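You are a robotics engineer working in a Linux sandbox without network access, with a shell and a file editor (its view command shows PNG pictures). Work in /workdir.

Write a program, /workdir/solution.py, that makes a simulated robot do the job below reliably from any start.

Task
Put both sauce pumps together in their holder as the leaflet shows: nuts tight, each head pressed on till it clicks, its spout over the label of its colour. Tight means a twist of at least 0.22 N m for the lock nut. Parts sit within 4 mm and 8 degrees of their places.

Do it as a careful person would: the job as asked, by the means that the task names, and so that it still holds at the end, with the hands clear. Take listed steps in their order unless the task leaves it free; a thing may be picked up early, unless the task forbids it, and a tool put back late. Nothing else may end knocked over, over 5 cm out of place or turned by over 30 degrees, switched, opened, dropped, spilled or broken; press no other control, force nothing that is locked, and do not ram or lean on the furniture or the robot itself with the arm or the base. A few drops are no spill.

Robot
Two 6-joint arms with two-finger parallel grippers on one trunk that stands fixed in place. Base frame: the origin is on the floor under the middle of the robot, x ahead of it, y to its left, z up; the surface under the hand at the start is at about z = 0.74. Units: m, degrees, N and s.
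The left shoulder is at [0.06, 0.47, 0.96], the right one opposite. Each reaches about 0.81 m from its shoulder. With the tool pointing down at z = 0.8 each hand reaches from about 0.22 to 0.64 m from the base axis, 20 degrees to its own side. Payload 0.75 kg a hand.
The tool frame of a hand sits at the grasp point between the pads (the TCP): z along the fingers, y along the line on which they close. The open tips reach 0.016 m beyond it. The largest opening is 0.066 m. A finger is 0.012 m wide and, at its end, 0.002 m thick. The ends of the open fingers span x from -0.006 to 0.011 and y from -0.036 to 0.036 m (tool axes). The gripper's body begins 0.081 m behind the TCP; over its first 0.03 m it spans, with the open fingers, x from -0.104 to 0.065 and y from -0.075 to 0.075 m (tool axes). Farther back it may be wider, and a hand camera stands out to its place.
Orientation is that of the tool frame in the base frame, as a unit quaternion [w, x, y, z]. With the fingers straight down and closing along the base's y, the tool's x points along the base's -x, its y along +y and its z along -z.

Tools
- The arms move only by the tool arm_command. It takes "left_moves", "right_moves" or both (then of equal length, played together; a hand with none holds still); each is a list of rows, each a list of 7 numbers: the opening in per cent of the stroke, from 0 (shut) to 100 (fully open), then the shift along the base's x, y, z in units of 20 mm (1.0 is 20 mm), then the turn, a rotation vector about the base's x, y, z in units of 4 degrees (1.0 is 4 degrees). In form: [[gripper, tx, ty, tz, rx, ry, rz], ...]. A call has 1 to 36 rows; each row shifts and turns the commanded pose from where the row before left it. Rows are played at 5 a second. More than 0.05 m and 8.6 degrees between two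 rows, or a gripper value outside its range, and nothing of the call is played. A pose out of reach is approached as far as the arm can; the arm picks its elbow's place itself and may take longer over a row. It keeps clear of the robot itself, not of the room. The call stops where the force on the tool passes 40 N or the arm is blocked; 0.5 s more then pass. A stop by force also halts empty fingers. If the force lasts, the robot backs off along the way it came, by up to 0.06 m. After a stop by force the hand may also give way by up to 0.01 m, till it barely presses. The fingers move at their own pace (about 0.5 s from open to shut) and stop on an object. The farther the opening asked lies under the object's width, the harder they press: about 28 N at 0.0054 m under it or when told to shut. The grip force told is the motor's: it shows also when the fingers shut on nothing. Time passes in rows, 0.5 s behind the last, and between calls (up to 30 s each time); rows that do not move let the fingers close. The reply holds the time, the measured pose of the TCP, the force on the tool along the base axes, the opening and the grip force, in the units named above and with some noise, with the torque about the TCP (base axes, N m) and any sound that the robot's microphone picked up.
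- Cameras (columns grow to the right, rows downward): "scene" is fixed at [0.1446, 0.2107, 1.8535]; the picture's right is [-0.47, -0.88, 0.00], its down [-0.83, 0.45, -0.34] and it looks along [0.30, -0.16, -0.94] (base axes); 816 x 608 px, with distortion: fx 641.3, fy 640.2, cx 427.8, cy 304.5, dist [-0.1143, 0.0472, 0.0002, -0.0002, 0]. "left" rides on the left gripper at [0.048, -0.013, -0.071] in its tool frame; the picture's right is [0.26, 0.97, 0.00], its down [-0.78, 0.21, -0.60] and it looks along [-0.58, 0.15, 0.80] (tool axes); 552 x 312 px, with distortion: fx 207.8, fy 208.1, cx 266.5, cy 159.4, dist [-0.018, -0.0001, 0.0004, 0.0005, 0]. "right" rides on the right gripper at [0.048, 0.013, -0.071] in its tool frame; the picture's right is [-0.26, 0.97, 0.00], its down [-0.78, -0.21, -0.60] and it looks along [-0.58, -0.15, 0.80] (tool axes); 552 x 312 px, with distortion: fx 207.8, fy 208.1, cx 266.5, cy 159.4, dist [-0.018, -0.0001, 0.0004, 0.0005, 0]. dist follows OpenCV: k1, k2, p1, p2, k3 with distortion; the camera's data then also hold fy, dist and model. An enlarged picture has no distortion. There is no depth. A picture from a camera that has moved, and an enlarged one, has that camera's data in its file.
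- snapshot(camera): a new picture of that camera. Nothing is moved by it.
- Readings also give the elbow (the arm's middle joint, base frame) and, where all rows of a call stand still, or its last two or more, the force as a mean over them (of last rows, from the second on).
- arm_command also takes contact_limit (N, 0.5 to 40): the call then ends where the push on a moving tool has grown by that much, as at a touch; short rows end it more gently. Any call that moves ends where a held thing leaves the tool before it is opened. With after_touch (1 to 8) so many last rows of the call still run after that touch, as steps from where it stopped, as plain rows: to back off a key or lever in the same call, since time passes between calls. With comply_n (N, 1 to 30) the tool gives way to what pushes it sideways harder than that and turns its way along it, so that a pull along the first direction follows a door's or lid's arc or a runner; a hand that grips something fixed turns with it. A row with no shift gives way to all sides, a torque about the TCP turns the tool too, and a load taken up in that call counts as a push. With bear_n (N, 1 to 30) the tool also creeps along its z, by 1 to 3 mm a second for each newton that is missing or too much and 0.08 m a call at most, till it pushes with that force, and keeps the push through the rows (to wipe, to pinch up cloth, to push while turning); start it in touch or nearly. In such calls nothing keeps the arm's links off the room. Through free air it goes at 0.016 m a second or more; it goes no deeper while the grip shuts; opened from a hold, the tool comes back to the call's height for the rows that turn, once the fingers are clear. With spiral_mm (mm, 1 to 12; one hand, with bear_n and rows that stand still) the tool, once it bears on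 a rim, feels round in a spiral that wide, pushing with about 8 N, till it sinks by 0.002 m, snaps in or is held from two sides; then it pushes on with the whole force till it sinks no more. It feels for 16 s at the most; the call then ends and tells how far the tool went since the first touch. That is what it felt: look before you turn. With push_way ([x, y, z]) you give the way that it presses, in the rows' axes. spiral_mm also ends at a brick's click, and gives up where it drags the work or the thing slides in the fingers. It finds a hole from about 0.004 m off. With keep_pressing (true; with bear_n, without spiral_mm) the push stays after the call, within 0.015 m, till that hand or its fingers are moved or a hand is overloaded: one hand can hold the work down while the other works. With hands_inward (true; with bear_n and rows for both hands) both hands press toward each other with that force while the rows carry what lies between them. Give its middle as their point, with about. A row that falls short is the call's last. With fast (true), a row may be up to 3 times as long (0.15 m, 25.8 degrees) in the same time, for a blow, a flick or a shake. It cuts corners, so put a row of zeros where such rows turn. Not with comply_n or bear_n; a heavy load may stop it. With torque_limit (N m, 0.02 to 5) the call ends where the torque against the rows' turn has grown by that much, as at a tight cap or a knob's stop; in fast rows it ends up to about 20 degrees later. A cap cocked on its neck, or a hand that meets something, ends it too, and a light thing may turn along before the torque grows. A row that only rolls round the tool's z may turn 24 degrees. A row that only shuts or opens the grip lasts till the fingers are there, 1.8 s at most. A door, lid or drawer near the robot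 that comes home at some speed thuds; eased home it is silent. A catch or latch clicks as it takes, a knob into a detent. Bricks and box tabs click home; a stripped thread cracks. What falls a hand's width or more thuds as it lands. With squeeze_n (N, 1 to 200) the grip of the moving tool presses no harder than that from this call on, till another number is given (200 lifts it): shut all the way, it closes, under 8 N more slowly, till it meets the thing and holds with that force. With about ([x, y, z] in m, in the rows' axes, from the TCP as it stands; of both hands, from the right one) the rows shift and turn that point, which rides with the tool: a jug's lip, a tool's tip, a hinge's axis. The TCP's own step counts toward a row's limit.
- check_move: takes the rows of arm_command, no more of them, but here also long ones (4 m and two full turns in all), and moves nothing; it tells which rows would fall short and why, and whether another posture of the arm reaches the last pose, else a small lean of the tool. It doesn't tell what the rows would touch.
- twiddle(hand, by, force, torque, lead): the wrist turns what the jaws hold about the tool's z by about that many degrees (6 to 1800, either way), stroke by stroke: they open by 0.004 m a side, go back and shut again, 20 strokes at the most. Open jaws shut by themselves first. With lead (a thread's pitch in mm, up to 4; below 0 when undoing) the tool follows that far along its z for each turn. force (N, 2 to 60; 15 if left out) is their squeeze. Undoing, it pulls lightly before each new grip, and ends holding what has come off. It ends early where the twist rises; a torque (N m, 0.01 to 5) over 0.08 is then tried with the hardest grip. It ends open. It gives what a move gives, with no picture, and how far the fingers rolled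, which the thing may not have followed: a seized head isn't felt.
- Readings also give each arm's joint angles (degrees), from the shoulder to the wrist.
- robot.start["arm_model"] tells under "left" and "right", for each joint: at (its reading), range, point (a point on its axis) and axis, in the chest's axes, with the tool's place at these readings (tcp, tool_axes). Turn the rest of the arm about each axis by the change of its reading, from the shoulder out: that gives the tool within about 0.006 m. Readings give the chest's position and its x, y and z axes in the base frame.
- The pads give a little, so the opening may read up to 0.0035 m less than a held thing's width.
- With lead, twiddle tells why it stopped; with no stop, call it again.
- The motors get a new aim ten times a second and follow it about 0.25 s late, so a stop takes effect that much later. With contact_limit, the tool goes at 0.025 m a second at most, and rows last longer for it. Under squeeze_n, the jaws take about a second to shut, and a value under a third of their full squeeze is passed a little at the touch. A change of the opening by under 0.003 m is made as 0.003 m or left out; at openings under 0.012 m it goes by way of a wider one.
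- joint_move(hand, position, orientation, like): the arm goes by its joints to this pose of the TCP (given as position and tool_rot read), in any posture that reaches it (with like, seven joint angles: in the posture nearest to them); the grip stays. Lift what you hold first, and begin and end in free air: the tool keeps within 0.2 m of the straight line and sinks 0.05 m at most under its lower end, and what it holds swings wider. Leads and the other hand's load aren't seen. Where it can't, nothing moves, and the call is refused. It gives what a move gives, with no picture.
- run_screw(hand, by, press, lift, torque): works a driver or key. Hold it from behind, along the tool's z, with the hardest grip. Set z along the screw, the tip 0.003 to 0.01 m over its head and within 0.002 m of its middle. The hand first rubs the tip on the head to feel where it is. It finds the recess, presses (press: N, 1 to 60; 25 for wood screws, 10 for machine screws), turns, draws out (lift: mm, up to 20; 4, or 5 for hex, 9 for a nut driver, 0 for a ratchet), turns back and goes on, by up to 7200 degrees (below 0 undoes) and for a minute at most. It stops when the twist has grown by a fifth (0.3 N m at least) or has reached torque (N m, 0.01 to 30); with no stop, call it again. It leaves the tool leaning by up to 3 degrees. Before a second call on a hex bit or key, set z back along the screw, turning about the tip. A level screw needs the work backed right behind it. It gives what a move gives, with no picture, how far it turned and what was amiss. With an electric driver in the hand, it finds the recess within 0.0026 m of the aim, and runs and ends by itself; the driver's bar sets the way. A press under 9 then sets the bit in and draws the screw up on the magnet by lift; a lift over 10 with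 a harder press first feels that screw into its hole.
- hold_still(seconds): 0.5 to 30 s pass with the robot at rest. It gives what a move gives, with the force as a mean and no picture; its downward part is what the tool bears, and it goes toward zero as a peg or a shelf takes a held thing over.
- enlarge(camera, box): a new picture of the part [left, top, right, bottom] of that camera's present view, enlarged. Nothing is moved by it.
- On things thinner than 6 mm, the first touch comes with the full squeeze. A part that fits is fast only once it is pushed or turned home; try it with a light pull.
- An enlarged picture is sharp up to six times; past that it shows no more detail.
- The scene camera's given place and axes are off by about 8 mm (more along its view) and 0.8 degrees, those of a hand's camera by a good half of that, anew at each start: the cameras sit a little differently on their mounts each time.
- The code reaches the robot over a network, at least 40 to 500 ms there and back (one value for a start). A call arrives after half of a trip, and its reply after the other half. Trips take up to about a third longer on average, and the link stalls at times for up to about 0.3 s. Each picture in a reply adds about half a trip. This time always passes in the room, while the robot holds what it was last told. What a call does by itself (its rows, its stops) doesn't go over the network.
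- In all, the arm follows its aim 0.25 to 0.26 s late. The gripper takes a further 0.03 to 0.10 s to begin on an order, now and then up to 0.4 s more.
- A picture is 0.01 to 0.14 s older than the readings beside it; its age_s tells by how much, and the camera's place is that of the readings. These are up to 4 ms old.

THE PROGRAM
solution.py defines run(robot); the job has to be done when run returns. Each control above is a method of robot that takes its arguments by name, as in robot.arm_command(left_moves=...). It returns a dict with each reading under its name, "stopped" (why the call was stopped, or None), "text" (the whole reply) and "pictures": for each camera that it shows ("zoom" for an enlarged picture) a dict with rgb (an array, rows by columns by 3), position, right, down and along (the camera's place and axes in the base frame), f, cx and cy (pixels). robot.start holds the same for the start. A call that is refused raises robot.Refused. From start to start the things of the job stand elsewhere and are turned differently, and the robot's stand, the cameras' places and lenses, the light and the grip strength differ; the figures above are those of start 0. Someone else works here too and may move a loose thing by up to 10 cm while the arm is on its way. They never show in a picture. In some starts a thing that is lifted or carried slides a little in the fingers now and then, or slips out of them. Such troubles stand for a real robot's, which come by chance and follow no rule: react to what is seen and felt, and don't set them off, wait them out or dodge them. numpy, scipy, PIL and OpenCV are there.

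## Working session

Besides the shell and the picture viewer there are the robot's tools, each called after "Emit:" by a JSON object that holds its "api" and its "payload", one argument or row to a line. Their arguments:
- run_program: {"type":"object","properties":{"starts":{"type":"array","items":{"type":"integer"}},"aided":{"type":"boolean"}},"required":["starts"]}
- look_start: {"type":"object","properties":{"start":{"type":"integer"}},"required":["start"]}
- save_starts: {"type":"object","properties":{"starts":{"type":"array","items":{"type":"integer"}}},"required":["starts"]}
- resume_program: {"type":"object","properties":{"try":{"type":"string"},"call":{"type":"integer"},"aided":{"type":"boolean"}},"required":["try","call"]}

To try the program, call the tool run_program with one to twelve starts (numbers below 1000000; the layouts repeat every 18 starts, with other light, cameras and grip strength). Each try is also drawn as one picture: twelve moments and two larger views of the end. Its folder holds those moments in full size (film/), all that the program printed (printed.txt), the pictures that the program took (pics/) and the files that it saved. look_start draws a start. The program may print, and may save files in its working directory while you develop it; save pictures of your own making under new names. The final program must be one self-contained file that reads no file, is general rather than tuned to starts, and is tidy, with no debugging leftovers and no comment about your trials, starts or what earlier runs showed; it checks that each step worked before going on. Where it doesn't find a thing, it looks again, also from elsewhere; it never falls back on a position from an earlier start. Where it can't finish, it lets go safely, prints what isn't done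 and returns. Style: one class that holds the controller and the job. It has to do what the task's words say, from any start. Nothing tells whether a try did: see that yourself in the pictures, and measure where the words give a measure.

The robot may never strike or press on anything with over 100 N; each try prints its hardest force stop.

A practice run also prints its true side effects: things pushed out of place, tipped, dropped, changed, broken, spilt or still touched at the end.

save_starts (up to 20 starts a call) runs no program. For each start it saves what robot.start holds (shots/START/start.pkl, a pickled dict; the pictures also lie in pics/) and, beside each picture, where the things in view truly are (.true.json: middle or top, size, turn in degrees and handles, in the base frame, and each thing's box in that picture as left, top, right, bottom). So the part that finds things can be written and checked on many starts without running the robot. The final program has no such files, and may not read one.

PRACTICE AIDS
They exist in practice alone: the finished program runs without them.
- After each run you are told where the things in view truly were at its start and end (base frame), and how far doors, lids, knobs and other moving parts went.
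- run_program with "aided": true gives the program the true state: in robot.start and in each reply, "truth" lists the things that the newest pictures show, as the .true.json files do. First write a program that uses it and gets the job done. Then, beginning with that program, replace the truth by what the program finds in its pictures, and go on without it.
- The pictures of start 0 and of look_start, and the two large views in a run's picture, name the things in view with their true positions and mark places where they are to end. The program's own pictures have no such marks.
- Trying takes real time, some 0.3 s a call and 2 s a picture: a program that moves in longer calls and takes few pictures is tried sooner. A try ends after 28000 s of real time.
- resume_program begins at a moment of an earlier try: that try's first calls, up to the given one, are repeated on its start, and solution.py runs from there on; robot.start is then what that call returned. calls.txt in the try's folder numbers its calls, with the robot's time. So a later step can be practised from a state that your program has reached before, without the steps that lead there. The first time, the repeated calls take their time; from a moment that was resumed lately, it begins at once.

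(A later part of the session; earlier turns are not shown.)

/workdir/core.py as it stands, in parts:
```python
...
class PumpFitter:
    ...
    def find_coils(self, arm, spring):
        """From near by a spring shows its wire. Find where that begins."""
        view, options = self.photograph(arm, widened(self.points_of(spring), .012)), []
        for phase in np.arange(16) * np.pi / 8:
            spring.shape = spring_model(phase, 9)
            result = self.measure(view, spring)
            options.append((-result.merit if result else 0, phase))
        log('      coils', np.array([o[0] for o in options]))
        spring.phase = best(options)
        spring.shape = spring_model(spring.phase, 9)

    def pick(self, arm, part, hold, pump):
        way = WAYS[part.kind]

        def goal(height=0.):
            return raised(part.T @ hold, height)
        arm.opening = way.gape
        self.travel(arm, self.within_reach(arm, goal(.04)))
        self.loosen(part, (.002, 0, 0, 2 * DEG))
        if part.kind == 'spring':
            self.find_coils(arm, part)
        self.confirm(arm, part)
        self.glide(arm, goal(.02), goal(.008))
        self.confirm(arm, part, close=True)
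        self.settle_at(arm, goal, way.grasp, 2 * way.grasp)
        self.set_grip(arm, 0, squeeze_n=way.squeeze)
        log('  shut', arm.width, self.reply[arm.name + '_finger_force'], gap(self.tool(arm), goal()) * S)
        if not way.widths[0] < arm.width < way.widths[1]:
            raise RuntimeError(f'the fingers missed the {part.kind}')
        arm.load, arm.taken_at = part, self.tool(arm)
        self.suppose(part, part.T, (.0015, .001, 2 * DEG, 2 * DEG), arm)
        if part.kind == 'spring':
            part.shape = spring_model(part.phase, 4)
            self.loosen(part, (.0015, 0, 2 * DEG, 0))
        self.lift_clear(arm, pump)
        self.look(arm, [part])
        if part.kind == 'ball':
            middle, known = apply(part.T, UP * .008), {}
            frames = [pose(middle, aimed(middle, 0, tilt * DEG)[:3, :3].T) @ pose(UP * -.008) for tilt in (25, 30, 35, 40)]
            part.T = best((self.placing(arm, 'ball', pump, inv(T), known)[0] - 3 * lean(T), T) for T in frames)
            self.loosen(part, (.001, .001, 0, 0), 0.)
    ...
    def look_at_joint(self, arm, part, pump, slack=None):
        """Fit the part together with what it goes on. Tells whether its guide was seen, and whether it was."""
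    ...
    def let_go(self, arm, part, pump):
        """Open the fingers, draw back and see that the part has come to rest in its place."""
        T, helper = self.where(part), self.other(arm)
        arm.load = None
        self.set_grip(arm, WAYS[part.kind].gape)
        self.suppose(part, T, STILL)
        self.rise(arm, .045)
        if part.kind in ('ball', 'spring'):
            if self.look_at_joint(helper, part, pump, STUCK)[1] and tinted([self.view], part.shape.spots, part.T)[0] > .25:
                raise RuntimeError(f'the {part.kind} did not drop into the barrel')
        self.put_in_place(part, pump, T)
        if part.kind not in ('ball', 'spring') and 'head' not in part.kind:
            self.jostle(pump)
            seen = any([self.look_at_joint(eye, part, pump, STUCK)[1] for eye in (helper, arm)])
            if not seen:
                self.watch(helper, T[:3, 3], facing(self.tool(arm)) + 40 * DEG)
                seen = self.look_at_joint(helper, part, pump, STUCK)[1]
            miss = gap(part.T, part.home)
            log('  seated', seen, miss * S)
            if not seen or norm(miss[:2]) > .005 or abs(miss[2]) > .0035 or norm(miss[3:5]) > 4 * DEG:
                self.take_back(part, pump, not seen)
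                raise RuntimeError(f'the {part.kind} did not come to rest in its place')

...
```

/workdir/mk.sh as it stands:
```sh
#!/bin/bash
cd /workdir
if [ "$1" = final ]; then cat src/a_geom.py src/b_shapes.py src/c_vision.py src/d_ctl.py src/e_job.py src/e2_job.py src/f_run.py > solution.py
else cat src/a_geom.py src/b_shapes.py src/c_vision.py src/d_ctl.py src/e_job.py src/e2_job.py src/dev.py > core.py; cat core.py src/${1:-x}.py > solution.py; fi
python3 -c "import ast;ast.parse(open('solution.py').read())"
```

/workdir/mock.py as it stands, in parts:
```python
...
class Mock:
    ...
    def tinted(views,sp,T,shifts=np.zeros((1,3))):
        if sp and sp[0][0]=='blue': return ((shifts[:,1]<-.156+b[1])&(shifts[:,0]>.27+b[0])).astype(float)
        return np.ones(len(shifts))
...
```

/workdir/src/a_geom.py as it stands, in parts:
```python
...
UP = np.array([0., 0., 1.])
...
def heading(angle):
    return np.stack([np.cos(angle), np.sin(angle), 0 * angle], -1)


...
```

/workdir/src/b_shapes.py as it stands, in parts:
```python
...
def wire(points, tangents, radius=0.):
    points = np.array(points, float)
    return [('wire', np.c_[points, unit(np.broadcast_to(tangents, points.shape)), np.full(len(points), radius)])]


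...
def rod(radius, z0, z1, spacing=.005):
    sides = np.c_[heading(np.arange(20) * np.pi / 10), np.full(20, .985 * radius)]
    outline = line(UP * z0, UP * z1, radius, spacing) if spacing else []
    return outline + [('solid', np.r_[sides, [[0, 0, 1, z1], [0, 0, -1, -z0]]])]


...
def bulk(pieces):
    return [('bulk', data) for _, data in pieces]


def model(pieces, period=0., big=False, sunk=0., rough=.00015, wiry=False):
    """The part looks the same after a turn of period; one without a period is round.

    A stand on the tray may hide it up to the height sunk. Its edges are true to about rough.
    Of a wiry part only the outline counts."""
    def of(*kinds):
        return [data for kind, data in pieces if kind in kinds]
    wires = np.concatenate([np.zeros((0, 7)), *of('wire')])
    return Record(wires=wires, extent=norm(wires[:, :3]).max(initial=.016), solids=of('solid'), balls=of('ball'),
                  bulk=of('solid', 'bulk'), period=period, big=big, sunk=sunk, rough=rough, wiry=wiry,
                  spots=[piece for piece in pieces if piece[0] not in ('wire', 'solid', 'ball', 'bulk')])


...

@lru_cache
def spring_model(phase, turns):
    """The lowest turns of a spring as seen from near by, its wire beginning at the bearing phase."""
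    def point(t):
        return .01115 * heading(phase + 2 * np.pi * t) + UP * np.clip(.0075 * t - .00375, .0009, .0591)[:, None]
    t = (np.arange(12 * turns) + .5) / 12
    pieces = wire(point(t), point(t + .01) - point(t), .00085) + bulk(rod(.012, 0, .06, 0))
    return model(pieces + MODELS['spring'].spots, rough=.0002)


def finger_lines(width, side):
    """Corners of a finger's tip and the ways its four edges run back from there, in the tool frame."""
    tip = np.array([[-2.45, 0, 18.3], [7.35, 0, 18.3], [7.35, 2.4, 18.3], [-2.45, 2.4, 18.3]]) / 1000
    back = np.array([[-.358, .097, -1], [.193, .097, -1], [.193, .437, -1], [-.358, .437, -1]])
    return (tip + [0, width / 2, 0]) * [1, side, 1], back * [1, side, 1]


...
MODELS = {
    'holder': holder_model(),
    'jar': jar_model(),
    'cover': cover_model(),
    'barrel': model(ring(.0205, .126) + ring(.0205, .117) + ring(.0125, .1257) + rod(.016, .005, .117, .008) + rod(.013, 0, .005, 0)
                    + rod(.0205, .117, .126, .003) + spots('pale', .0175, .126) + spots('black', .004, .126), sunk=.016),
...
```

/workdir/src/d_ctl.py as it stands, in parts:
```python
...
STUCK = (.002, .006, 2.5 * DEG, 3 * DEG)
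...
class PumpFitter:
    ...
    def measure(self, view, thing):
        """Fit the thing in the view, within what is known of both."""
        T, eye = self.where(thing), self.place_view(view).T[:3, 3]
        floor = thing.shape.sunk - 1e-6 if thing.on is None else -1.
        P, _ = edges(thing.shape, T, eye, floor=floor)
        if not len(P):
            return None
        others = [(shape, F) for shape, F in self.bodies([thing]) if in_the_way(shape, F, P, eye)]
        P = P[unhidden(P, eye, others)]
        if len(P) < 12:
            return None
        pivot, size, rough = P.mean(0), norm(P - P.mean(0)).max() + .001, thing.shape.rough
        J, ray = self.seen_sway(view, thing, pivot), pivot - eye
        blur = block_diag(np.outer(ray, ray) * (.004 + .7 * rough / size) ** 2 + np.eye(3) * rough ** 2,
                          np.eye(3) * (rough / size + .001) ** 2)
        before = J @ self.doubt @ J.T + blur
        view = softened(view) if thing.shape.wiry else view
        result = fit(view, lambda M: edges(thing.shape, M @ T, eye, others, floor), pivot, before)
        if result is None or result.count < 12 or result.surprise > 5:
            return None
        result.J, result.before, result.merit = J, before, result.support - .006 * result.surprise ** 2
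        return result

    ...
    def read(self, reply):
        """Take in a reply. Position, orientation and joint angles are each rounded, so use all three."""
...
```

View /workdir/v/a.png

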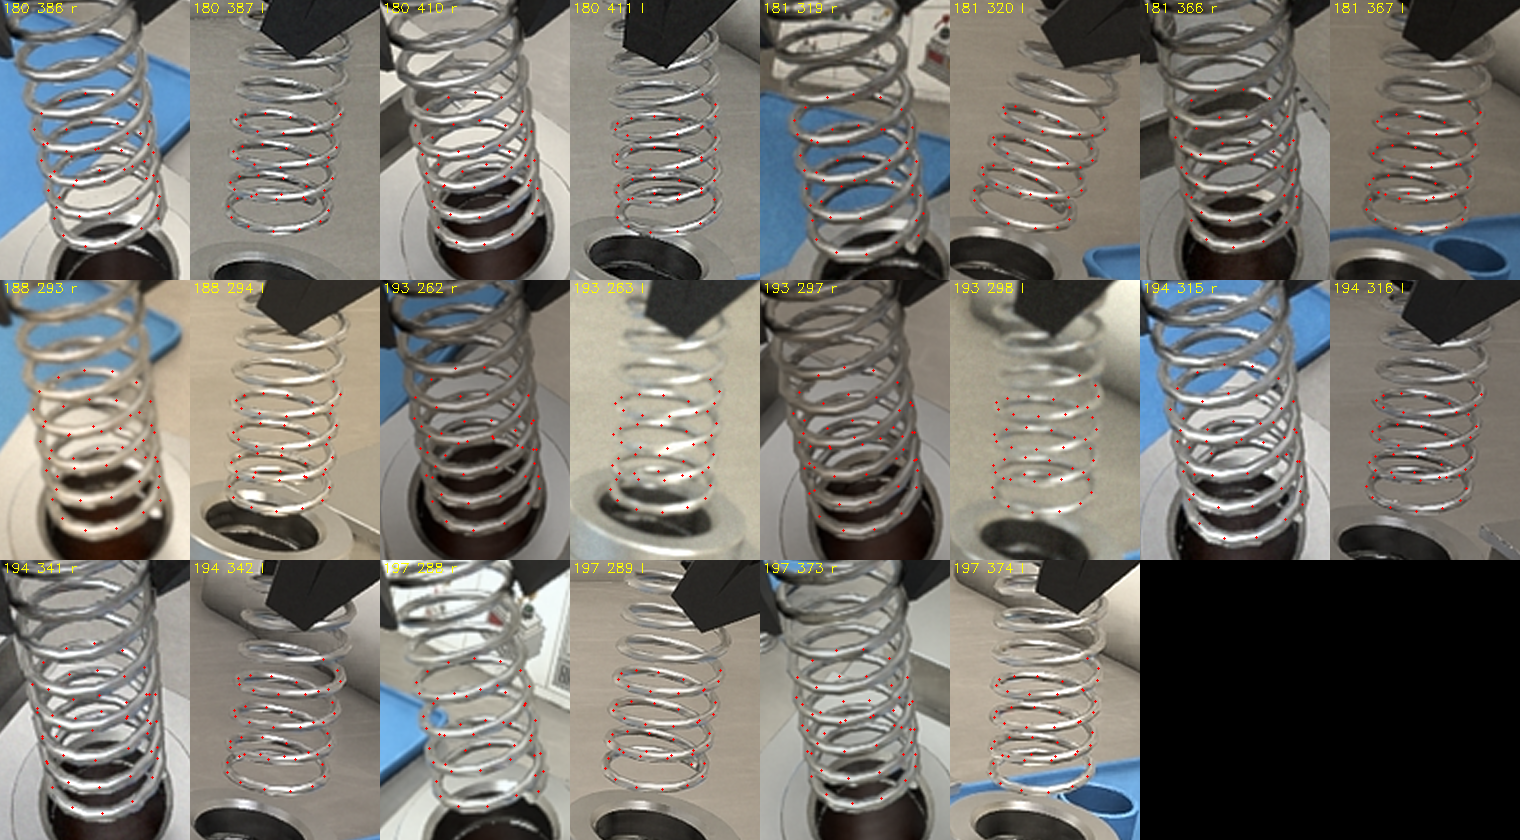

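```bash
cd /workdir && cat > ed.py <<'E'
def sub(f,a,b,n=1):
    s=open(f).read(); assert s.count(a)>=1,(f,a); assert n!=1 or s.count(a)==1,(f,a,s.count(a)); open(f,'w').write(s.replace(a,b))
def cut(f,a,b,new):
    s=open(f).read(); i=s.index(a); j=s.index(b,i+1) if b else len(s); open(f,'w').write(s[:i]+new+s[j:])
A,B,C,D,E1,E2=['/workdir/src/'+x+'.py' for x in('a_geom','b_shapes','c_vision','d_ctl','e_job','e2_job')]
E
python3 - <<'E'
from ed import *
cut(B,'@lru_cache\ndef spring_model','def finger_lines','''@lru_cache
def spring_model(phase, held=False):
    """A spring as seen from near by, its wire beginning at the bearing phase.

    It stands over a peg or, when held, bends so that only its lowest turns are of use."""
    def point(t):
        return .0111 * heading(phase + 2 * np.pi * t) + UP * np.clip(.0075 * t - .00375, .0006, .059)[:, None]
    t = (np.arange(48 if held else 108) + .5) / 12
    pieces = wire(point(t), point(t + .01) - point(t), .00095) + ([] if held else rod(.009, 0, .025, 0))
    return model(pieces + bulk(rod(.012, 0, .06, 0)) + MODELS['spring'].spots, rough=.0002, plain=.87)


''')
sub(B,"rough=.00015, wiry=False):","rough=.00015, plain=1., wiry=False):")
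sub(B,"Its edges are true to about rough.\n    Of a wiry part only the outline counts.","Its edges are true to about rough,\n    and the share plain of them can be made out. Of a wiry part only the outline counts.")
sub(B,"rough=rough, wiry=wiry,","rough=rough, plain=plain, wiry=wiry,")
sub(D,"        result.J, result.before, result.merit =","        result.support /= thing.shape.plain\n        result.J, result.before, result.merit =")
sub(E2,"spring_model(phase, 9)","spring_model(phase)")
sub(E2,"spring_model(spring.phase, 9)","spring_model(spring.phase)")
sub(E2,"spring_model(part.phase, 4)","spring_model(part.phase, held=True)")
sub(E2,'''        if part.kind in ('ball', 'spring'):
            if self.look_at_joint(helper, part, pump, STUCK)[1] and tinted([self.view], part.shape.spots, part.T)[0] > .25:
                raise RuntimeError(f'the {part.kind} did not drop into the barrel')
''','''        if part.kind == 'spring':
            part.shape = spring_model(part.phase)
        if part.kind in ('ball', 'spring') and all(self.look_at_joint(eye, part, pump, STUCK)[1] for eye in (helper, arm)):
            raise RuntimeError(f'the {part.kind} did not drop into the barrel')
''')
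E
./mk.sh && python3 mock.py 3 2>&1 | tail -3
```

```text
     turn head left 25.0 -99.04321058442441 -39.070991464552286
Both pumps are put together.
   t 1533 calls 441 cpu 18 stretch 0.598 minpitch 17 hands 0.156 ('left', ['pick', 'settle_at', 'approach'], array([0.37, 0.33, 0.77])) roll 83 spin 152 
```

Emit:
{"api": "run_program", "payload": {
  "starts": [180,181,182,184,186,187,189,190,191,192,195,196],
  "aided": true
}}

```text
start 180: the program ran to its end; ended at 808 s after 398 calls; force stops 0; side effects: none; picture: runs/029_start180/film.png
truly, at the start (base frame, m): sauce pump holder middle [0.422, 0.013, 0.787], turned 85.0 degrees; square sauce jar middle [0.562, 0.403, 0.8], turned 143.0 degrees; jar cover middle [0.388, 0.397, 0.76], turned -92.0 degrees; pump barrel middle [0.535, -0.191, 0.808], turned -90.0 degrees; pump plunger middle [0.535, -0.326, 0.795], turned -90.0 degrees; return spring middle [0.46, -0.191, 0.775], turned -90.0 degrees; valve ball middle [0.39, -0.191, 0.753], turned -90.0 degrees; portion collar middle [0.315, -0.191, 0.752], turned -90.0 degrees; square sauce jar middle [0.533, 0.256, 0.8], turned -92.0 degrees; jar cover middle [0.368, 0.261, 0.76], turned 179.0 degrees; pump barrel middle [0.535, -0.256, 0.808], turned -90.0 degrees; pump plunger middle [0.572, -0.416, 0.795], turned -75.0 degrees; return spring middle [0.46, -0.256, 0.775], turned -90.0 degrees; valve ball middle [0.39, -0.256, 0.753], turned -90.0 degrees; portion collar middle [0.315, -0.256, 0.752], turned -90.0 degrees; lock nut middle [0.45, -0.313, 0.757], turned -90.0 degrees
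truly, at the end (base frame, m): sauce pump holder middle [0.422, 0.013, 0.787], turned 85.0 degrees; square sauce jar middle [0.392, -0.044, 0.807], turned 85.0 degrees; jar cover middle [0.402, 0.074, 0.868], turned -95.0 degrees; pump barrel middle [0.392, -0.042, 0.831], turned -68.0 degrees; pump plunger middle [0.535, -0.326, 0.795], turned -90.0 degrees; return spring middle [0.392, -0.041, 0.826], turned -66.0 degrees; valve ball middle [0.392, -0.042, 0.779], turned -24.0 degrees; portion collar middle [0.315, -0.191, 0.752], turned -90.0 degrees; square sauce jar middle [0.401, 0.074, 0.807], turned 175.0 degrees; jar cover middle [0.392, -0.043, 0.868], turned 175.0 degrees; pump barrel middle [0.403, 0.074, 0.831], turned -78.0 degrees; pump plunger middle [0.572, -0.416, 0.795], turned -75.0 degrees; return spring middle [0.403, 0.075, 0.826], turned -68.0 degrees; valve ball middle [0.403, 0.074, 0.779], turned -70.0 degrees; portion collar middle [0.315, -0.256, 0.752], turned -90.0 degrees; lock nut middle [0.45, -0.313, 0.757], turned -90.0 degrees
Stopped because the spring is not where it was. Not done: spring of the red pump, plunger of the red pump, plunger of the yellow pump, nut of the red pump, nut of the yellow pump, collar of the red pump, collar of the yellow pump, head of the red pump, head of the yellow pump.

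start 181: the program ran to its end; ended at 2401 s after 1007 calls; force stops 0; side effects: none; picture: runs/029_start181/film.png
truly, at the start (base frame, m): sauce pump holder middle [0.525, 0.066, 0.787], turned 73.0 degrees; square sauce jar middle [0.548, 0.48, 0.8], turned -87.0 degrees; jar cover middle [0.44, 0.45, 0.76], turned 6.0 degrees; pump barrel middle [0.585, -0.141, 0.808], turned -90.0 degrees; pump plunger middle [0.602, -0.401, 0.79], turned -100.0 degrees; return spring middle [0.51, -0.141, 0.775], turned -90.0 degrees; valve ball middle [0.44, -0.141, 0.753], turned -90.0 degrees; portion collar middle [0.365, -0.141, 0.752], turned -90.0 degrees; square sauce jar middle [0.556, 0.344, 0.8], turned -87.0 degrees; jar cover middle [0.406, 0.336, 0.76], turned -87.0 degrees; pump barrel middle [0.585, -0.206, 0.808], turned -90.0 degrees; pump plunger middle [0.566, -0.301, 0.795], turned 142.0 degrees; return spring middle [0.51, -0.206, 0.775], turned -90.0 degrees; valve ball middle [0.44, -0.206, 0.753], turned -90.0 degrees; portion collar middle [0.365, -0.206, 0.752], turned -90.0 degrees; lock nut middle [0.5, -0.263, 0.757], turned -90.0 degrees
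truly, at the end (base frame, m): sauce pump holder middle [0.495, 0.03, 0.787], turned 63.0 degrees; square sauce jar middle [0.444, -0.012, 0.807], turned -118.0 degrees; jar cover middle [0.444, -0.012, 0.868], turned -29.0 degrees; pump barrel middle [0.444, -0.012, 0.831], turned -66.0 degrees; valve ball middle [0.444, -0.012, 0.779], turned 23.0 degrees; portion collar middle [0.497, 0.095, 0.906], turned -152.0 degrees; square sauce jar middle [0.498, 0.095, 0.807], turned -118.0 degrees; jar cover middle [0.498, 0.096, 0.868], turned -119.0 degrees; pump barrel middle [0.497, 0.096, 0.831], turned -89.0 degrees; pump plunger middle [0.497, 0.096, 0.906], turned -80.0 degrees; valve ball middle [0.497, 0.096, 0.779], turned -42.0 degrees; portion collar middle [0.444, -0.012, 0.906], turned -108.0 degrees; lock nut middle [0.498, 0.096, 0.886], turned -62.0 degrees; red pump head middle [0.475, -0.029, 0.958], turned 62.0 degrees; lock nut middle [0.444, -0.012, 0.886], turned -76.0 degrees; yellow pump head middle [0.528, 0.08, 0.957], turned 63.0 degrees
Both pumps are put together.

start 182: the program ran to its end; ended at 574 s after 259 calls; force stops 0; side effects: none; picture: runs/029_start182/film.png
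truly, at the start (base frame, m): sauce pump holder middle [0.395, -0.002, 0.787], turned -6.0 degrees; square sauce jar middle [0.53, 0.386, 0.8], turned -98.0 degrees; jar cover middle [0.362, 0.398, 0.76], turned -100.0 degrees; pump barrel middle [0.519, -0.193, 0.808], turned -88.0 degrees; pump plunger middle [0.55, -0.362, 0.795], turned -166.0 degrees; return spring middle [0.444, -0.196, 0.775], turned -88.0 degrees; valve ball middle [0.374, -0.198, 0.753], turned -88.0 degrees; portion collar middle [0.299, -0.201, 0.752], turned -88.0 degrees; square sauce jar middle [0.509, 0.252, 0.8], turned -98.0 degrees; jar cover middle [0.361, 0.274, 0.76], turned -98.0 degrees; pump barrel middle [0.521, -0.258, 0.808], turned -88.0 degrees; pump plunger middle [0.543, -0.42, 0.795], turned -32.0 degrees; return spring middle [0.446, -0.261, 0.775], turned -88.0 degrees; valve ball middle [0.376, -0.263, 0.753], turned -88.0 degrees; portion collar middle [0.301, -0.266, 0.752], turned -88.0 degrees; lock nut middle [0.438, -0.318, 0.757], turned -88.0 degrees
truly, at the end (base frame, m): sauce pump holder middle [0.395, -0.002, 0.787], turned -6.0 degrees; square sauce jar middle [0.459, 0.018, 0.807], turned -97.0 degrees; jar cover middle [0.459, 0.018, 0.868], turned -96.0 degrees; pump barrel middle [0.341, 0.031, 0.831], turned -53.0 degrees; pump plunger middle [0.553, -0.365, 0.795], turned -165.0 degrees; return spring middle [0.445, -0.2, 0.775], turned -87.0 degrees; valve ball middle [0.376, -0.204, 0.753], turned -86.0 degrees; portion collar middle [0.3, -0.207, 0.752], turned -87.0 degrees; square sauce jar middle [0.34, 0.031, 0.807], turned 174.0 degrees; jar cover middle [0.341, 0.031, 0.868], turned -96.0 degrees; pump barrel middle [0.459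, 0.018, 0.831], turned -73.0 degrees; pump plunger middle [0.547, -0.423, 0.795], turned -31.0 degrees; return spring middle [0.448, -0.265, 0.775], turned -87.0 degrees; valve ball middle [0.379, -0.268, 0.753], turned -88.0 degrees; portion collar middle [0.304, -0.272, 0.752], turned -87.0 degrees; lock nut middle [0.441, -0.322, 0.757], turned -87.0 degrees
Stopped because the fingers missed the ball. Not done: ball of the red pump, ball of the yellow pump, spring of the red pump, spring of the yellow pump, plunger of the red pump, plunger of the yellow pump, nut of the red pump, nut of the yellow pump, collar of the red pump, collar of the yellow pump, head of the red pump, head of the yellow pump.

start 184: the program ran to its end; ended at 1229 s after 505 calls; force stops 0; side effects: none; picture: runs/029_start184/film.png
truly, at the start (base frame, m): sauce pump holder middle [0.466, 0.058, 0.787], turned -21.0 degrees; square sauce jar middle [0.575, 0.45, 0.8], turned -17.0 degrees; jar cover middle [0.426, 0.441, 0.76], turned -92.0 degrees; pump barrel middle [0.585, -0.141, 0.808], turned -90.0 degrees; pump plunger middle [0.618, -0.4, 0.79], turned -179.0 degrees; return spring middle [0.51, -0.141, 0.775], turned -90.0 degrees; valve ball middle [0.44, -0.141, 0.753], turned -90.0 degrees; portion collar middle [0.365, -0.141, 0.752], turned -90.0 degrees; square sauce jar middle [0.599, 0.32, 0.8], turned -105.0 degrees; jar cover middle [0.457, 0.298, 0.76], turned 117.0 degrees; pump barrel middle [0.585, -0.206, 0.808], turned -90.0 degrees; pump plunger middle [0.516, -0.421, 0.79], turned -77.0 degrees; return spring middle [0.51, -0.206, 0.775], turned -90.0 degrees; valve ball middle [0.44, -0.206, 0.753], turned -90.0 degrees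; portion collar middle [0.365, -0.206, 0.752], turned -90.0 degrees; lock nut middle [0.5, -0.263, 0.757], turned -90.0 degrees
truly, at the end (base frame, m): sauce pump holder middle [0.425, 0.05, 0.787], turned -21.0 degrees; square sauce jar middle [0.492, 0.054, 0.807], turned -21.0 degrees; jar cover middle [0.38, 0.093, 0.868], turned -111.0 degrees; pump barrel middle [0.38, 0.093, 0.831], turned -59.0 degrees; pump plunger middle [0.618, -0.4, 0.79], turned -179.0 degrees; valve ball middle [0.38, 0.093, 0.779], turned -157.0 degrees; portion collar middle [0.365, -0.141, 0.752], turned -90.0 degrees; square sauce jar middle [0.379, 0.094, 0.807], turned -111.0 degrees; jar cover middle [0.493, 0.054, 0.868], turned 69.0 degrees; pump barrel middle [0.492, 0.053, 0.831], turned -83.0 degrees; pump plunger middle [0.516, -0.421, 0.79], turned -77.0 degrees; return spring middle [0.492, 0.054, 0.886], turned -54.0 degrees; valve ball middle [0.492, 0.053, 0.779], turned 1.0 degrees; portion collar middle [0.365, -0.206, 0.752], turned -90.0 degrees; lock nut middle [0.5, -0.263, 0.757], turned -90.0 degrees; red pump head middle [0.388, -0.271, 0.758], turned -90.0 degrees
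Stopped because the fingers missed the spring. Not done: spring of the red pump, spring of the yellow pump, plunger of the red pump, plunger of the yellow pump, nut of the red pump, nut of the yellow pump, collar of the red pump, collar of the yellow pump, head of the red pump, head of the yellow pump.

start 186: the program ran to its end; ended at 955 s after 509 calls; force stops 0; side effects: none; picture: runs/029_start186/film.png
truly, at the start (base frame, m): sauce pump holder middle [0.401, -0.01, 0.787], turned -167.0 degrees; square sauce jar middle [0.53, 0.39, 0.8], turned 65.0 degrees; jar cover middle [0.353, 0.396, 0.76], turned -175.0 degrees; pump barrel middle [0.535, -0.191, 0.808], turned -90.0 degrees; pump plunger middle [0.535, -0.326, 0.795], turned -90.0 degrees; return spring middle [0.46, -0.191, 0.775], turned -90.0 degrees; valve ball middle [0.39, -0.191, 0.753], turned -90.0 degrees; portion collar middle [0.315, -0.191, 0.752], turned -90.0 degrees; square sauce jar middle [0.523, 0.258, 0.8], turned -85.0 degrees; jar cover middle [0.336, 0.248, 0.76], turned 111.0 degrees; pump barrel middle [0.535, -0.256, 0.808], turned -90.0 degrees; pump plunger middle [0.517, -0.369, 0.795], turned 146.0 degrees; return spring middle [0.46, -0.256, 0.775], turned -90.0 degrees; valve ball middle [0.39, -0.256, 0.753], turned -90.0 degrees; portion collar middle [0.315, -0.256, 0.752], turned -90.0 degrees; lock nut middle [0.45, -0.313, 0.757], turned -90.0 degrees
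truly, at the end (base frame, m): sauce pump holder middle [0.401, -0.011, 0.787], turned -167.0 degrees; square sauce jar middle [0.467, -0.023, 0.807], turned 13.0 degrees; jar cover middle [0.468, -0.024, 0.868], turned -167.0 degrees; pump barrel middle [0.35, -0.052, 0.831], turned -66.0 degrees; pump plunger middle [0.535, -0.326, 0.795], turned -90.0 degrees; return spring middle [0.469, -0.024, 0.886], turned -75.0 degrees; valve ball middle [0.35, -0.052, 0.779], turned -25.0 degrees; portion collar middle [0.315, -0.191, 0.752], turned -90.0 degrees; square sauce jar middle [0.349, -0.052, 0.807], turned -167.0 degrees; jar cover middle [0.35, -0.052, 0.868], turned 103.0 degrees; pump barrel middle [0.469, -0.024, 0.831], turned -82.0 degrees; pump plunger middle [0.517, -0.369, 0.795], turned 146.0 degrees; return spring middle [0.47, -0.025, 0.826], turned -82.0 degrees; valve ball middle [0.469, -0.024, 0.779], turned -107.0 degrees; portion collar middle [0.315, -0.256, 0.752], turned -90.0 degrees; lock nut middle [0.45, -0.313, 0.757], turned -90.0 degrees
Stopped because the fingers missed the spring. Not done: spring of the red pump, spring of the yellow pump, plunger of the red pump, plunger of the yellow pump, nut of the red pump, nut of the yellow pump, collar of the red pump, collar of the yellow pump, head of the red pump, head of the yellow pump.

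start 187: the program ran to its end; ended at 649 s after 314 calls; force stops 0; side effects: none; picture: runs/029_start187/film.png
truly, at the start (base frame, m): sauce pump holder middle [0.389, -0.001, 0.787], turned -165.0 degrees; square sauce jar middle [0.501, 0.383, 0.8], turned -93.0 degrees; jar cover middle [0.378, 0.379, 0.76], turned -161.0 degrees; pump barrel middle [0.535, -0.191, 0.808], turned -90.0 degrees; pump plunger middle [0.535, -0.326, 0.795], turned -90.0 degrees; return spring middle [0.46, -0.191, 0.775], turned -90.0 degrees; valve ball middle [0.39, -0.191, 0.753], turned -90.0 degrees; portion collar middle [0.315, -0.191, 0.752], turned -90.0 degrees; square sauce jar middle [0.515, 0.244, 0.8], turned 35.0 degrees; jar cover middle [0.345, 0.254, 0.76], turned -93.0 degrees; pump barrel middle [0.535, -0.256, 0.808], turned -90.0 degrees; pump plunger middle [0.558, -0.473, 0.79], turned -131.0 degrees; return spring middle [0.46, -0.256, 0.775], turned -90.0 degrees; valve ball middle [0.39, -0.256, 0.753], turned -90.0 degrees; portion collar middle [0.315, -0.256, 0.752], turned -90.0 degrees; lock nut middle [0.45, -0.313, 0.757], turned -90.0 degrees
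truly, at the end (base frame, m): sauce pump holder middle [0.389, -0.001, 0.787], turned -165.0 degrees; square sauce jar middle [0.339, -0.043, 0.807], turned -165.0 degrees; jar cover middle [0.455, -0.011, 0.868], turned -164.0 degrees; pump barrel middle [0.338, -0.043, 0.831], turned -67.0 degrees; pump plunger middle [0.537, -0.329, 0.795], turned -89.0 degrees; return spring middle [0.46, -0.194, 0.775], turned -89.0 degrees; valve ball middle [0.39, -0.195, 0.753], turned -90.0 degrees; portion collar middle [0.315, -0.196, 0.752], turned -89.0 degrees; square sauce jar middle [0.454, -0.01, 0.807], turned 15.0 degrees; jar cover middle [0.338, -0.043, 0.868], turned -74.0 degrees; pump barrel middle [0.455, -0.011, 0.831], turned -84.0 degrees; pump plunger middle [0.558, -0.473, 0.79], turned -131.0 degrees; return spring middle [0.461, -0.259, 0.775], turned -89.0 degrees; valve ball middle [0.391, -0.26, 0.753], turned -90.0 degrees; portion collar middle [0.316, -0.261, 0.752], turned -89.0 degrees; lock nut middle [0.451, -0.316, 0.757], turned -89.0 degrees
Stopped because the fingers missed the ball. Not done: ball of the red pump, ball of the yellow pump, spring of the red pump, spring of the yellow pump, plunger of the red pump, plunger of the yellow pump, nut of the red pump, nut of the yellow pump, collar of the red pump, collar of the yellow pump, head of the red pump, head of the yellow pump.

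start 189: the program ran to its end; ended at 724 s after 354 calls; force stops 0; side effects: none; picture: runs/029_start189/film.png
truly, at the start (base frame, m): sauce pump holder middle [0.391, 0.008, 0.787], turned -101.0 degrees; square sauce jar middle [0.579, 0.407, 0.8], turned -16.0 degrees; jar cover middle [0.396, 0.384, 0.76], turned 179.0 degrees; pump barrel middle [0.535, -0.191, 0.808], turned -90.0 degrees; pump plunger middle [0.57, -0.402, 0.795], turned 145.0 degrees; return spring middle [0.46, -0.191, 0.775], turned -90.0 degrees; valve ball middle [0.39, -0.191, 0.753], turned -90.0 degrees; portion collar middle [0.315, -0.191, 0.752], turned -90.0 degrees; square sauce jar middle [0.554, 0.271, 0.8], turned -89.0 degrees; jar cover middle [0.404, 0.267, 0.76], turned -89.0 degrees; pump barrel middle [0.535, -0.256, 0.808], turned -90.0 degrees; pump plunger middle [0.527, -0.472, 0.79], turned -105.0 degrees; return spring middle [0.46, -0.256, 0.775], turned -90.0 degrees; valve ball middle [0.39, -0.256, 0.753], turned -90.0 degrees; portion collar middle [0.315, -0.256, 0.752], turned -90.0 degrees; lock nut middle [0.45, -0.313, 0.757], turned -90.0 degrees
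truly, at the end (base frame, m): sauce pump holder middle [0.391, 0.008, 0.787], turned -101.0 degrees; square sauce jar middle [0.406, -0.056, 0.807], turned -101.0 degrees; jar cover middle [0.431, 0.064, 0.868], turned 169.0 degrees; pump barrel middle [0.407, -0.055, 0.831], turned -70.0 degrees; pump plunger middle [0.57, -0.402, 0.795], turned 145.0 degrees; return spring middle [0.432, 0.066, 0.826], turned -96.0 degrees; valve ball middle [0.407, -0.055, 0.779], turned -38.0 degrees; portion collar middle [0.315, -0.191, 0.752], turned -90.0 degrees; square sauce jar middle [0.43, 0.063, 0.807], turned -101.0 degrees; jar cover middle [0.407, -0.056, 0.868], turned -101.0 degrees; pump barrel middle [0.431, 0.065, 0.831], turned -70.0 degrees; pump plunger middle [0.527, -0.472, 0.79], turned -105.0 degrees; return spring middle [0.46, -0.256, 0.775], turned -90.0 degrees; valve ball middle [0.431, 0.065, 0.779], turned -88.0 degrees; portion collar middle [0.315, -0.256, 0.752], turned -90.0 degrees; lock nut middle [0.45, -0.313, 0.757], turned -90.0 degrees
Stopped because the fingers missed the spring. Not done: spring of the red pump, spring of the yellow pump, plunger of the red pump, plunger of the yellow pump, nut of the red pump, nut of the yellow pump, collar of the red pump, collar of the yellow pump, head of the red pump, head of the yellow pump.

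start 190: the program ran to its end; ended at 2046 s after 819 calls; force stops 0; side effects: none; picture: runs/029_start190/film.png
truly, at the start (base frame, m): sauce pump holder middle [0.476, 0.02, 0.787], turned 97.0 degrees; square sauce jar middle [0.505, 0.425, 0.8], turned -48.0 degrees; jar cover middle [0.365, 0.421, 0.76], turned -84.0 degrees; pump barrel middle [0.535, -0.191, 0.808], turned -90.0 degrees; pump plunger middle [0.572, -0.33, 0.795], turned 150.0 degrees; return spring middle [0.46, -0.191, 0.775], turned -90.0 degrees; valve ball middle [0.39, -0.191, 0.753], turned -90.0 degrees; portion collar middle [0.315, -0.191, 0.752], turned -90.0 degrees; square sauce jar middle [0.528, 0.3, 0.8], turned -84.0 degrees; jar cover middle [0.379, 0.285, 0.76], turned -84.0 degrees; pump barrel middle [0.535, -0.256, 0.808], turned -90.0 degrees; pump plunger middle [0.54, -0.452, 0.79], turned -81.0 degrees; return spring middle [0.46, -0.256, 0.775], turned -90.0 degrees; valve ball middle [0.39, -0.256, 0.753], turned -90.0 degrees; portion collar middle [0.315, -0.256, 0.752], turned -90.0 degrees; lock nut middle [0.45, -0.313, 0.757], turned -90.0 degrees
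truly, at the end (base frame, m): sauce pump holder middle [0.476, 0.02, 0.787], turned 97.0 degrees; square sauce jar middle [0.442, 0.075, 0.807], turned -84.0 degrees; jar cover middle [0.442, 0.075, 0.868], turned -86.0 degrees; pump barrel middle [0.457, -0.043, 0.831], turned -85.0 degrees; pump plunger middle [0.458, -0.043, 0.906], turned -83.0 degrees; return spring middle [0.441, 0.075, 0.826], turned -101.0 degrees; valve ball middle [0.458, -0.043, 0.779], turned -51.0 degrees; portion collar middle [0.442, 0.075, 0.906], turned -53.0 degrees; square sauce jar middle [0.457, -0.043, 0.807], turned -175.0 degrees; jar cover middle [0.457, -0.043, 0.868], turned -86.0 degrees; pump plunger middle [0.441, 0.075, 0.906], turned -107.0 degrees; return spring middle [0.459, -0.043, 0.826], turned -84.0 degrees; portion collar middle [0.458, -0.043, 0.906], turned -123.0 degrees; lock nut middle [0.442, 0.075, 0.886], turned -32.0 degrees; red pump head middle [0.493, -0.039, 0.957], turned 97.0 degrees; lock nut middle [0.457, -0.043, 0.886], turned -42.0 degrees
Both pumps are put together.

start 191: the program ran to its end; ended at 2044 s after 921 calls; force stops 0; side effects: none; picture: runs/029_start191/film.png
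truly, at the start (base frame, m): sauce pump holder middle [0.502, 0.069, 0.787], turned -88.0 degrees; square sauce jar middle [0.506, 0.494, 0.8], turned 54.0 degrees; jar cover middle [0.376, 0.458, 0.76], turned -94.0 degrees; pump barrel middle [0.585, -0.141, 0.808], turned -90.0 degrees; pump plunger middle [0.556, -0.284, 0.795], turned 41.0 degrees; return spring middle [0.51, -0.141, 0.775], turned -90.0 degrees; valve ball middle [0.44, -0.141, 0.753], turned -90.0 degrees; portion collar middle [0.365, -0.141, 0.752], turned -90.0 degrees; square sauce jar middle [0.585, 0.35, 0.8], turned -133.0 degrees; jar cover middle [0.42, 0.341, 0.76], turned -85.0 degrees; pump barrel middle [0.585, -0.206, 0.808], turned -90.0 degrees; pump plunger middle [0.611, -0.415, 0.79], turned -63.0 degrees; return spring middle [0.51, -0.206, 0.775], turned -90.0 degrees; valve ball middle [0.44, -0.206, 0.753], turned -90.0 degrees; portion collar middle [0.365, -0.206, 0.752], turned -90.0 degrees; lock nut middle [0.5, -0.263, 0.757], turned -90.0 degrees
truly, at the end (base frame, m): sauce pump holder middle [0.485, 0.049, 0.787], turned -85.0 degrees; square sauce jar middle [0.508, 0.112, 0.807], turned 5.0 degrees; jar cover middle [0.509, 0.113, 0.868], turned -175.0 degrees; pump plunger middle [0.509, 0.113, 0.906], turned 29.0 degrees; valve ball middle [0.516, -0.009, 0.779], turned -36.0 degrees; portion collar middle [0.509, 0.113, 0.906], turned -106.0 degrees; square sauce jar middle [0.516, -0.009, 0.807], turned -177.0 degrees; jar cover middle [0.516, -0.009, 0.868], turned -88.0 degrees; pump plunger middle [0.516, -0.008, 0.906], turned 106.0 degrees; return spring middle [0.509, 0.113, 0.826], turned -38.0 degrees; valve ball middle [0.509, 0.113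, 0.779], turned -40.0 degrees; portion collar middle [0.516, -0.009, 0.906], turned -104.0 degrees; lock nut middle [0.516, -0.009, 0.886], turned -94.0 degrees; red pump head middle [0.474, 0.11, 0.957], turned -85.0 degrees; lock nut middle [0.509, 0.113, 0.886], turned -87.0 degrees; yellow pump head middle [0.481, -0.011, 0.957], turned -86.0 degrees
Both pumps are put together.

start 192: the program ran to its end; ended at 1884 s after 796 calls; force stops 0; side effects: none; picture: runs/029_start192/film.png
truly, at the start (base frame, m): sauce pump holder middle [0.483, 0.066, 0.787], turned 24.0 degrees; square sauce jar middle [0.54, 0.449, 0.8], turned -85.0 degrees; jar cover middle [0.391, 0.434, 0.76], turned -85.0 degrees; pump barrel middle [0.535, -0.141, 0.808], turned -90.0 degrees; pump plunger middle [0.52, -0.315, 0.795], turned 79.0 degrees; return spring middle [0.46, -0.141, 0.775], turned -90.0 degrees; valve ball middle [0.39, -0.141, 0.753], turned -90.0 degrees; portion collar middle [0.315, -0.141, 0.752], turned -90.0 degrees; square sauce jar middle [0.57, 0.344, 0.8], turned 1.0 degrees; jar cover middle [0.404, 0.299, 0.76], turned -85.0 degrees; pump barrel middle [0.535, -0.206, 0.808], turned -90.0 degrees; pump plunger middle [0.561, -0.368, 0.795], turned 163.0 degrees; return spring middle [0.46, -0.206, 0.775], turned -90.0 degrees; valve ball middle [0.39, -0.206, 0.753], turned -90.0 degrees; portion collar middle [0.315, -0.206, 0.752], turned -90.0 degrees; lock nut middle [0.45, -0.263, 0.757], turned -90.0 degrees
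truly, at the end (base frame, m): sauce pump holder middle [0.405, 0.054, 0.787], turned 26.0 degrees; square sauce jar middle [0.339, 0.052, 0.807], turned -156.0 degrees; jar cover middle [0.339, 0.052, 0.868], turned -158.0 degrees; pump plunger middle [0.448, 0.103, 0.906], turned 134.0 degrees; return spring middle [0.448, 0.102, 0.826], turned -56.0 degrees; valve ball middle [0.339, 0.051, 0.779], turned -58.0 degrees; portion collar middle [0.448, 0.103, 0.906], turned -138.0 degrees; square sauce jar middle [0.447, 0.103, 0.807], turned -66.0 degrees; jar cover middle [0.448, 0.103, 0.868], turned -67.0 degrees; pump plunger middle [0.339, 0.052, 0.906], turned -146.0 degrees; return spring middle [0.34, 0.051, 0.826], turned -60.0 degrees; valve ball middle [0.448, 0.103, 0.779], turned 44.0 degrees; portion collar middle [0.339, 0.052, 0.906], turned -91.0 degrees; lock nut middle [0.448, 0.103, 0.886], turned -4.0 degrees; red pump head middle [0.371, -0.444, 0.753], turned -76.0 degrees; lock nut middle [0.339, 0.052, 0.886], turned -26.0 degrees
Stopped because the yellow head caught on the plunger. Not done: head of the red pump, head of the yellow pump.

start 195: the program ran to its end; ended at 2225 s after 910 calls; force stops 0; side effects: none; picture: runs/029_start195/film.png
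truly, at the start (base frame, m): sauce pump holder middle [0.496, 0.062, 0.787], turned 84.0 degrees; square sauce jar middle [0.55, 0.437, 0.8], turned -90.0 degrees; jar cover middle [0.399, 0.446, 0.76], turned -159.0 degrees; pump barrel middle [0.585, -0.141, 0.808], turned -90.0 degrees; pump plunger middle [0.616, -0.292, 0.795], turned 86.0 degrees; return spring middle [0.51, -0.141, 0.775], turned -90.0 degrees; valve ball middle [0.44, -0.141, 0.753], turned -90.0 degrees; portion collar middle [0.365, -0.141, 0.752], turned -90.0 degrees; square sauce jar middle [0.528, 0.327, 0.8], turned 179.0 degrees; jar cover middle [0.4, 0.301, 0.76], turned -90.0 degrees; pump barrel middle [0.585, -0.206, 0.808], turned -90.0 degrees; pump plunger middle [0.591, -0.421, 0.79], turned 158.0 degrees; return spring middle [0.51, -0.206, 0.775], turned -90.0 degrees; valve ball middle [0.44, -0.206, 0.753], turned -90.0 degrees; portion collar middle [0.365, -0.206, 0.752], turned -90.0 degrees; lock nut middle [0.5, -0.263, 0.757], turned -90.0 degrees
truly, at the end (base frame, m): sauce pump holder middle [0.477, 0.035, 0.787], turned 81.0 degrees; square sauce jar middle [0.46, 0.098, 0.807], turned -100.0 degrees; jar cover middle [0.46, 0.098, 0.868], turned 169.0 degrees; pump barrel middle [0.442, -0.02, 0.831], turned -72.0 degrees; pump plunger middle [0.46, 0.099, 0.906], turned -147.0 degrees; valve ball middle [0.442, -0.02, 0.779], turned -5.0 degrees; portion collar middle [0.46, 0.098, 0.906], turned -119.0 degrees; square sauce jar middle [0.442, -0.02, 0.807], turned 80.0 degrees; jar cover middle [0.442, -0.02, 0.868], turned -102.0 degrees; pump plunger middle [0.442, -0.02, 0.906], turned -67.0 degrees; valve ball middle [0.46, 0.098, 0.779],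 turned -70.0 degrees; portion collar middle [0.442, -0.02, 0.906], turned -108.0 degrees; lock nut middle [0.442, -0.02, 0.886], turned -92.0 degrees; red pump head middle [0.476, -0.025, 0.957], turned 81.0 degrees; lock nut middle [0.46, 0.098, 0.886], turned -95.0 degrees; yellow pump head middle [0.494, 0.093, 0.957], turned 81.0 degrees
Both pumps are put together.

start 196: the program ran to its end; ended at 1583 s after 730 calls; force stops 0; side effects: none; picture: runs/029_start196/film.png
truly, at the start (base frame, m): sauce pump holder middle [0.38, 0.01, 0.787], turned -26.0 degrees; square sauce jar middle [0.527, 0.421, 0.8], turned -98.0 degrees; jar cover middle [0.384, 0.437, 0.76], turned -10.0 degrees; pump barrel middle [0.535, -0.191, 0.808], turned -90.0 degrees; pump plunger middle [0.574, -0.468, 0.79], turned 83.0 degrees; return spring middle [0.46, -0.191, 0.775], turned -90.0 degrees; valve ball middle [0.39, -0.191, 0.753], turned -90.0 degrees; portion collar middle [0.315, -0.191, 0.752], turned -90.0 degrees; square sauce jar middle [0.474, 0.272, 0.8], turned -117.0 degrees; jar cover middle [0.323, 0.297, 0.76], turned -6.0 degrees; pump barrel middle [0.535, -0.256, 0.808], turned -90.0 degrees; pump plunger middle [0.535, -0.391, 0.795], turned -90.0 degrees; return spring middle [0.46, -0.256, 0.775], turned -90.0 degrees; valve ball middle [0.39, -0.256, 0.753], turned -90.0 degrees; portion collar middle [0.315, -0.256, 0.752], turned -90.0 degrees; lock nut middle [0.45, -0.313, 0.757], turned -90.0 degrees
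truly, at the end (base frame, m): sauce pump holder middle [0.38, 0.01, 0.787], turned -26.0 degrees; square sauce jar middle [0.337, 0.06, 0.807], turned -117.0 degrees; jar cover middle [0.446, 0.008, 0.868], turned -29.0 degrees; pump plunger middle [0.446, 0.009, 0.906], turned 0.0 degrees; return spring middle [0.337, 0.059, 0.826], turned -56.0 degrees; valve ball middle [0.338, 0.059, 0.779], turned 21.0 degrees; portion collar middle [0.446, 0.009, 0.906], turned -117.0 degrees; square sauce jar middle [0.446, 0.008, 0.807], turned -117.0 degrees; jar cover middle [0.337, 0.06, 0.868], turned -29.0 degrees; pump plunger middle [0.338, 0.06, 0.906], turned -46.0 degrees; return spring middle [0.446, 0.009, 0.826], turned -97.0 degrees; valve ball middle [0.446, 0.008, 0.779], turned -32.0 degrees; portion collar middle [0.338, 0.059, 0.906], turned -107.0 degrees; lock nut middle [0.337, 0.06, 0.886], turned -88.0 degrees; red pump head middle [0.321, 0.029, 0.956], turned -30.0 degrees; lock nut middle [0.446, 0.008, 0.886], turned -92.0 degrees
Both pumps are put together.
```

```bash
cd /workdir && cp -r src old/src_029; for d in runs/029_start*; do echo "== ${d: -3} $(grep 'mark end' $d/log.txt | cut -c1-60)"; grep -h "TROUBLE\|Traceback" $d/log.txt | sed 's/TROUBLE the //' | uniq -c | tr -s ' ' | tr '\n' ';'; echo; done
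```

```text
== 180 == mark end call 398 t 808 03:45:01 cpu 50 rss 268
 1 jar is not where it was; 1 spring did not drop into the barrel; 2 fingers missed the spring; 1 spring is not where it was;
== 181 == mark end call 1007 t 2401 04:50:26 cpu 88 rss 265
 1 nut is not where it was; 1 nut caught on the plunger; 2 yellow head caught on the plunger; 1 red head caught on the plunger;
== 182 == mark end call 259 t 573 03:40:28 cpu 35 rss 267
 6 fingers missed the ball;
== 184 == mark end call 505 t 1229 03:54:23 cpu 66 rss 266
 1 jar is not where it was; 1 cover caught on the jar; 1 spring did not drop into the barrel; 1 fingers missed the spring; 1 spring is not where it was; 1 spring did not drop into the barrel; 2 fingers missed the spring;
== 186 == mark end call 509 t 955 03:48:29 cpu 67 rss 272
 1 spring did not drop into the barrel; 1 fingers missed the spring; 1 spring is not where it was; 2 spring did not drop into the barrel; 1 fingers missed the spring;
== 187 == mark end call 314 t 649 03:42:44 cpu 42 rss 266
 1 jar is not where it was; 2 cover caught on the jar; 6 fingers missed the ball;
== 189 == mark end call 354 t 724 03:49:00 cpu 44 rss 266
 1 cover is not where it was; 1 spring did not drop into the barrel; 5 fingers missed the spring;
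== 190 == mark end call 819 t 2046 04:30:43 cpu 75 rss 268
 1 spring caught on the barrel; 2 nut is not where it was;
== 191 == mark end call 921 t 2044 04:33:14 cpu 76 rss 266
 1 nut is not where it was;
== 192 == mark end call 796 t 1884 04:27:44 cpu 68 rss 268
 1 cover caught on the jar; 2 nut is not where it was; 6 yellow head caught on the plunger;
== 195 == mark end call 910 t 2225 04:52:04 cpu 69 rss 269

== 196 == mark end call 730 t 1583 04:20:31 cpu 66 rss 267
```

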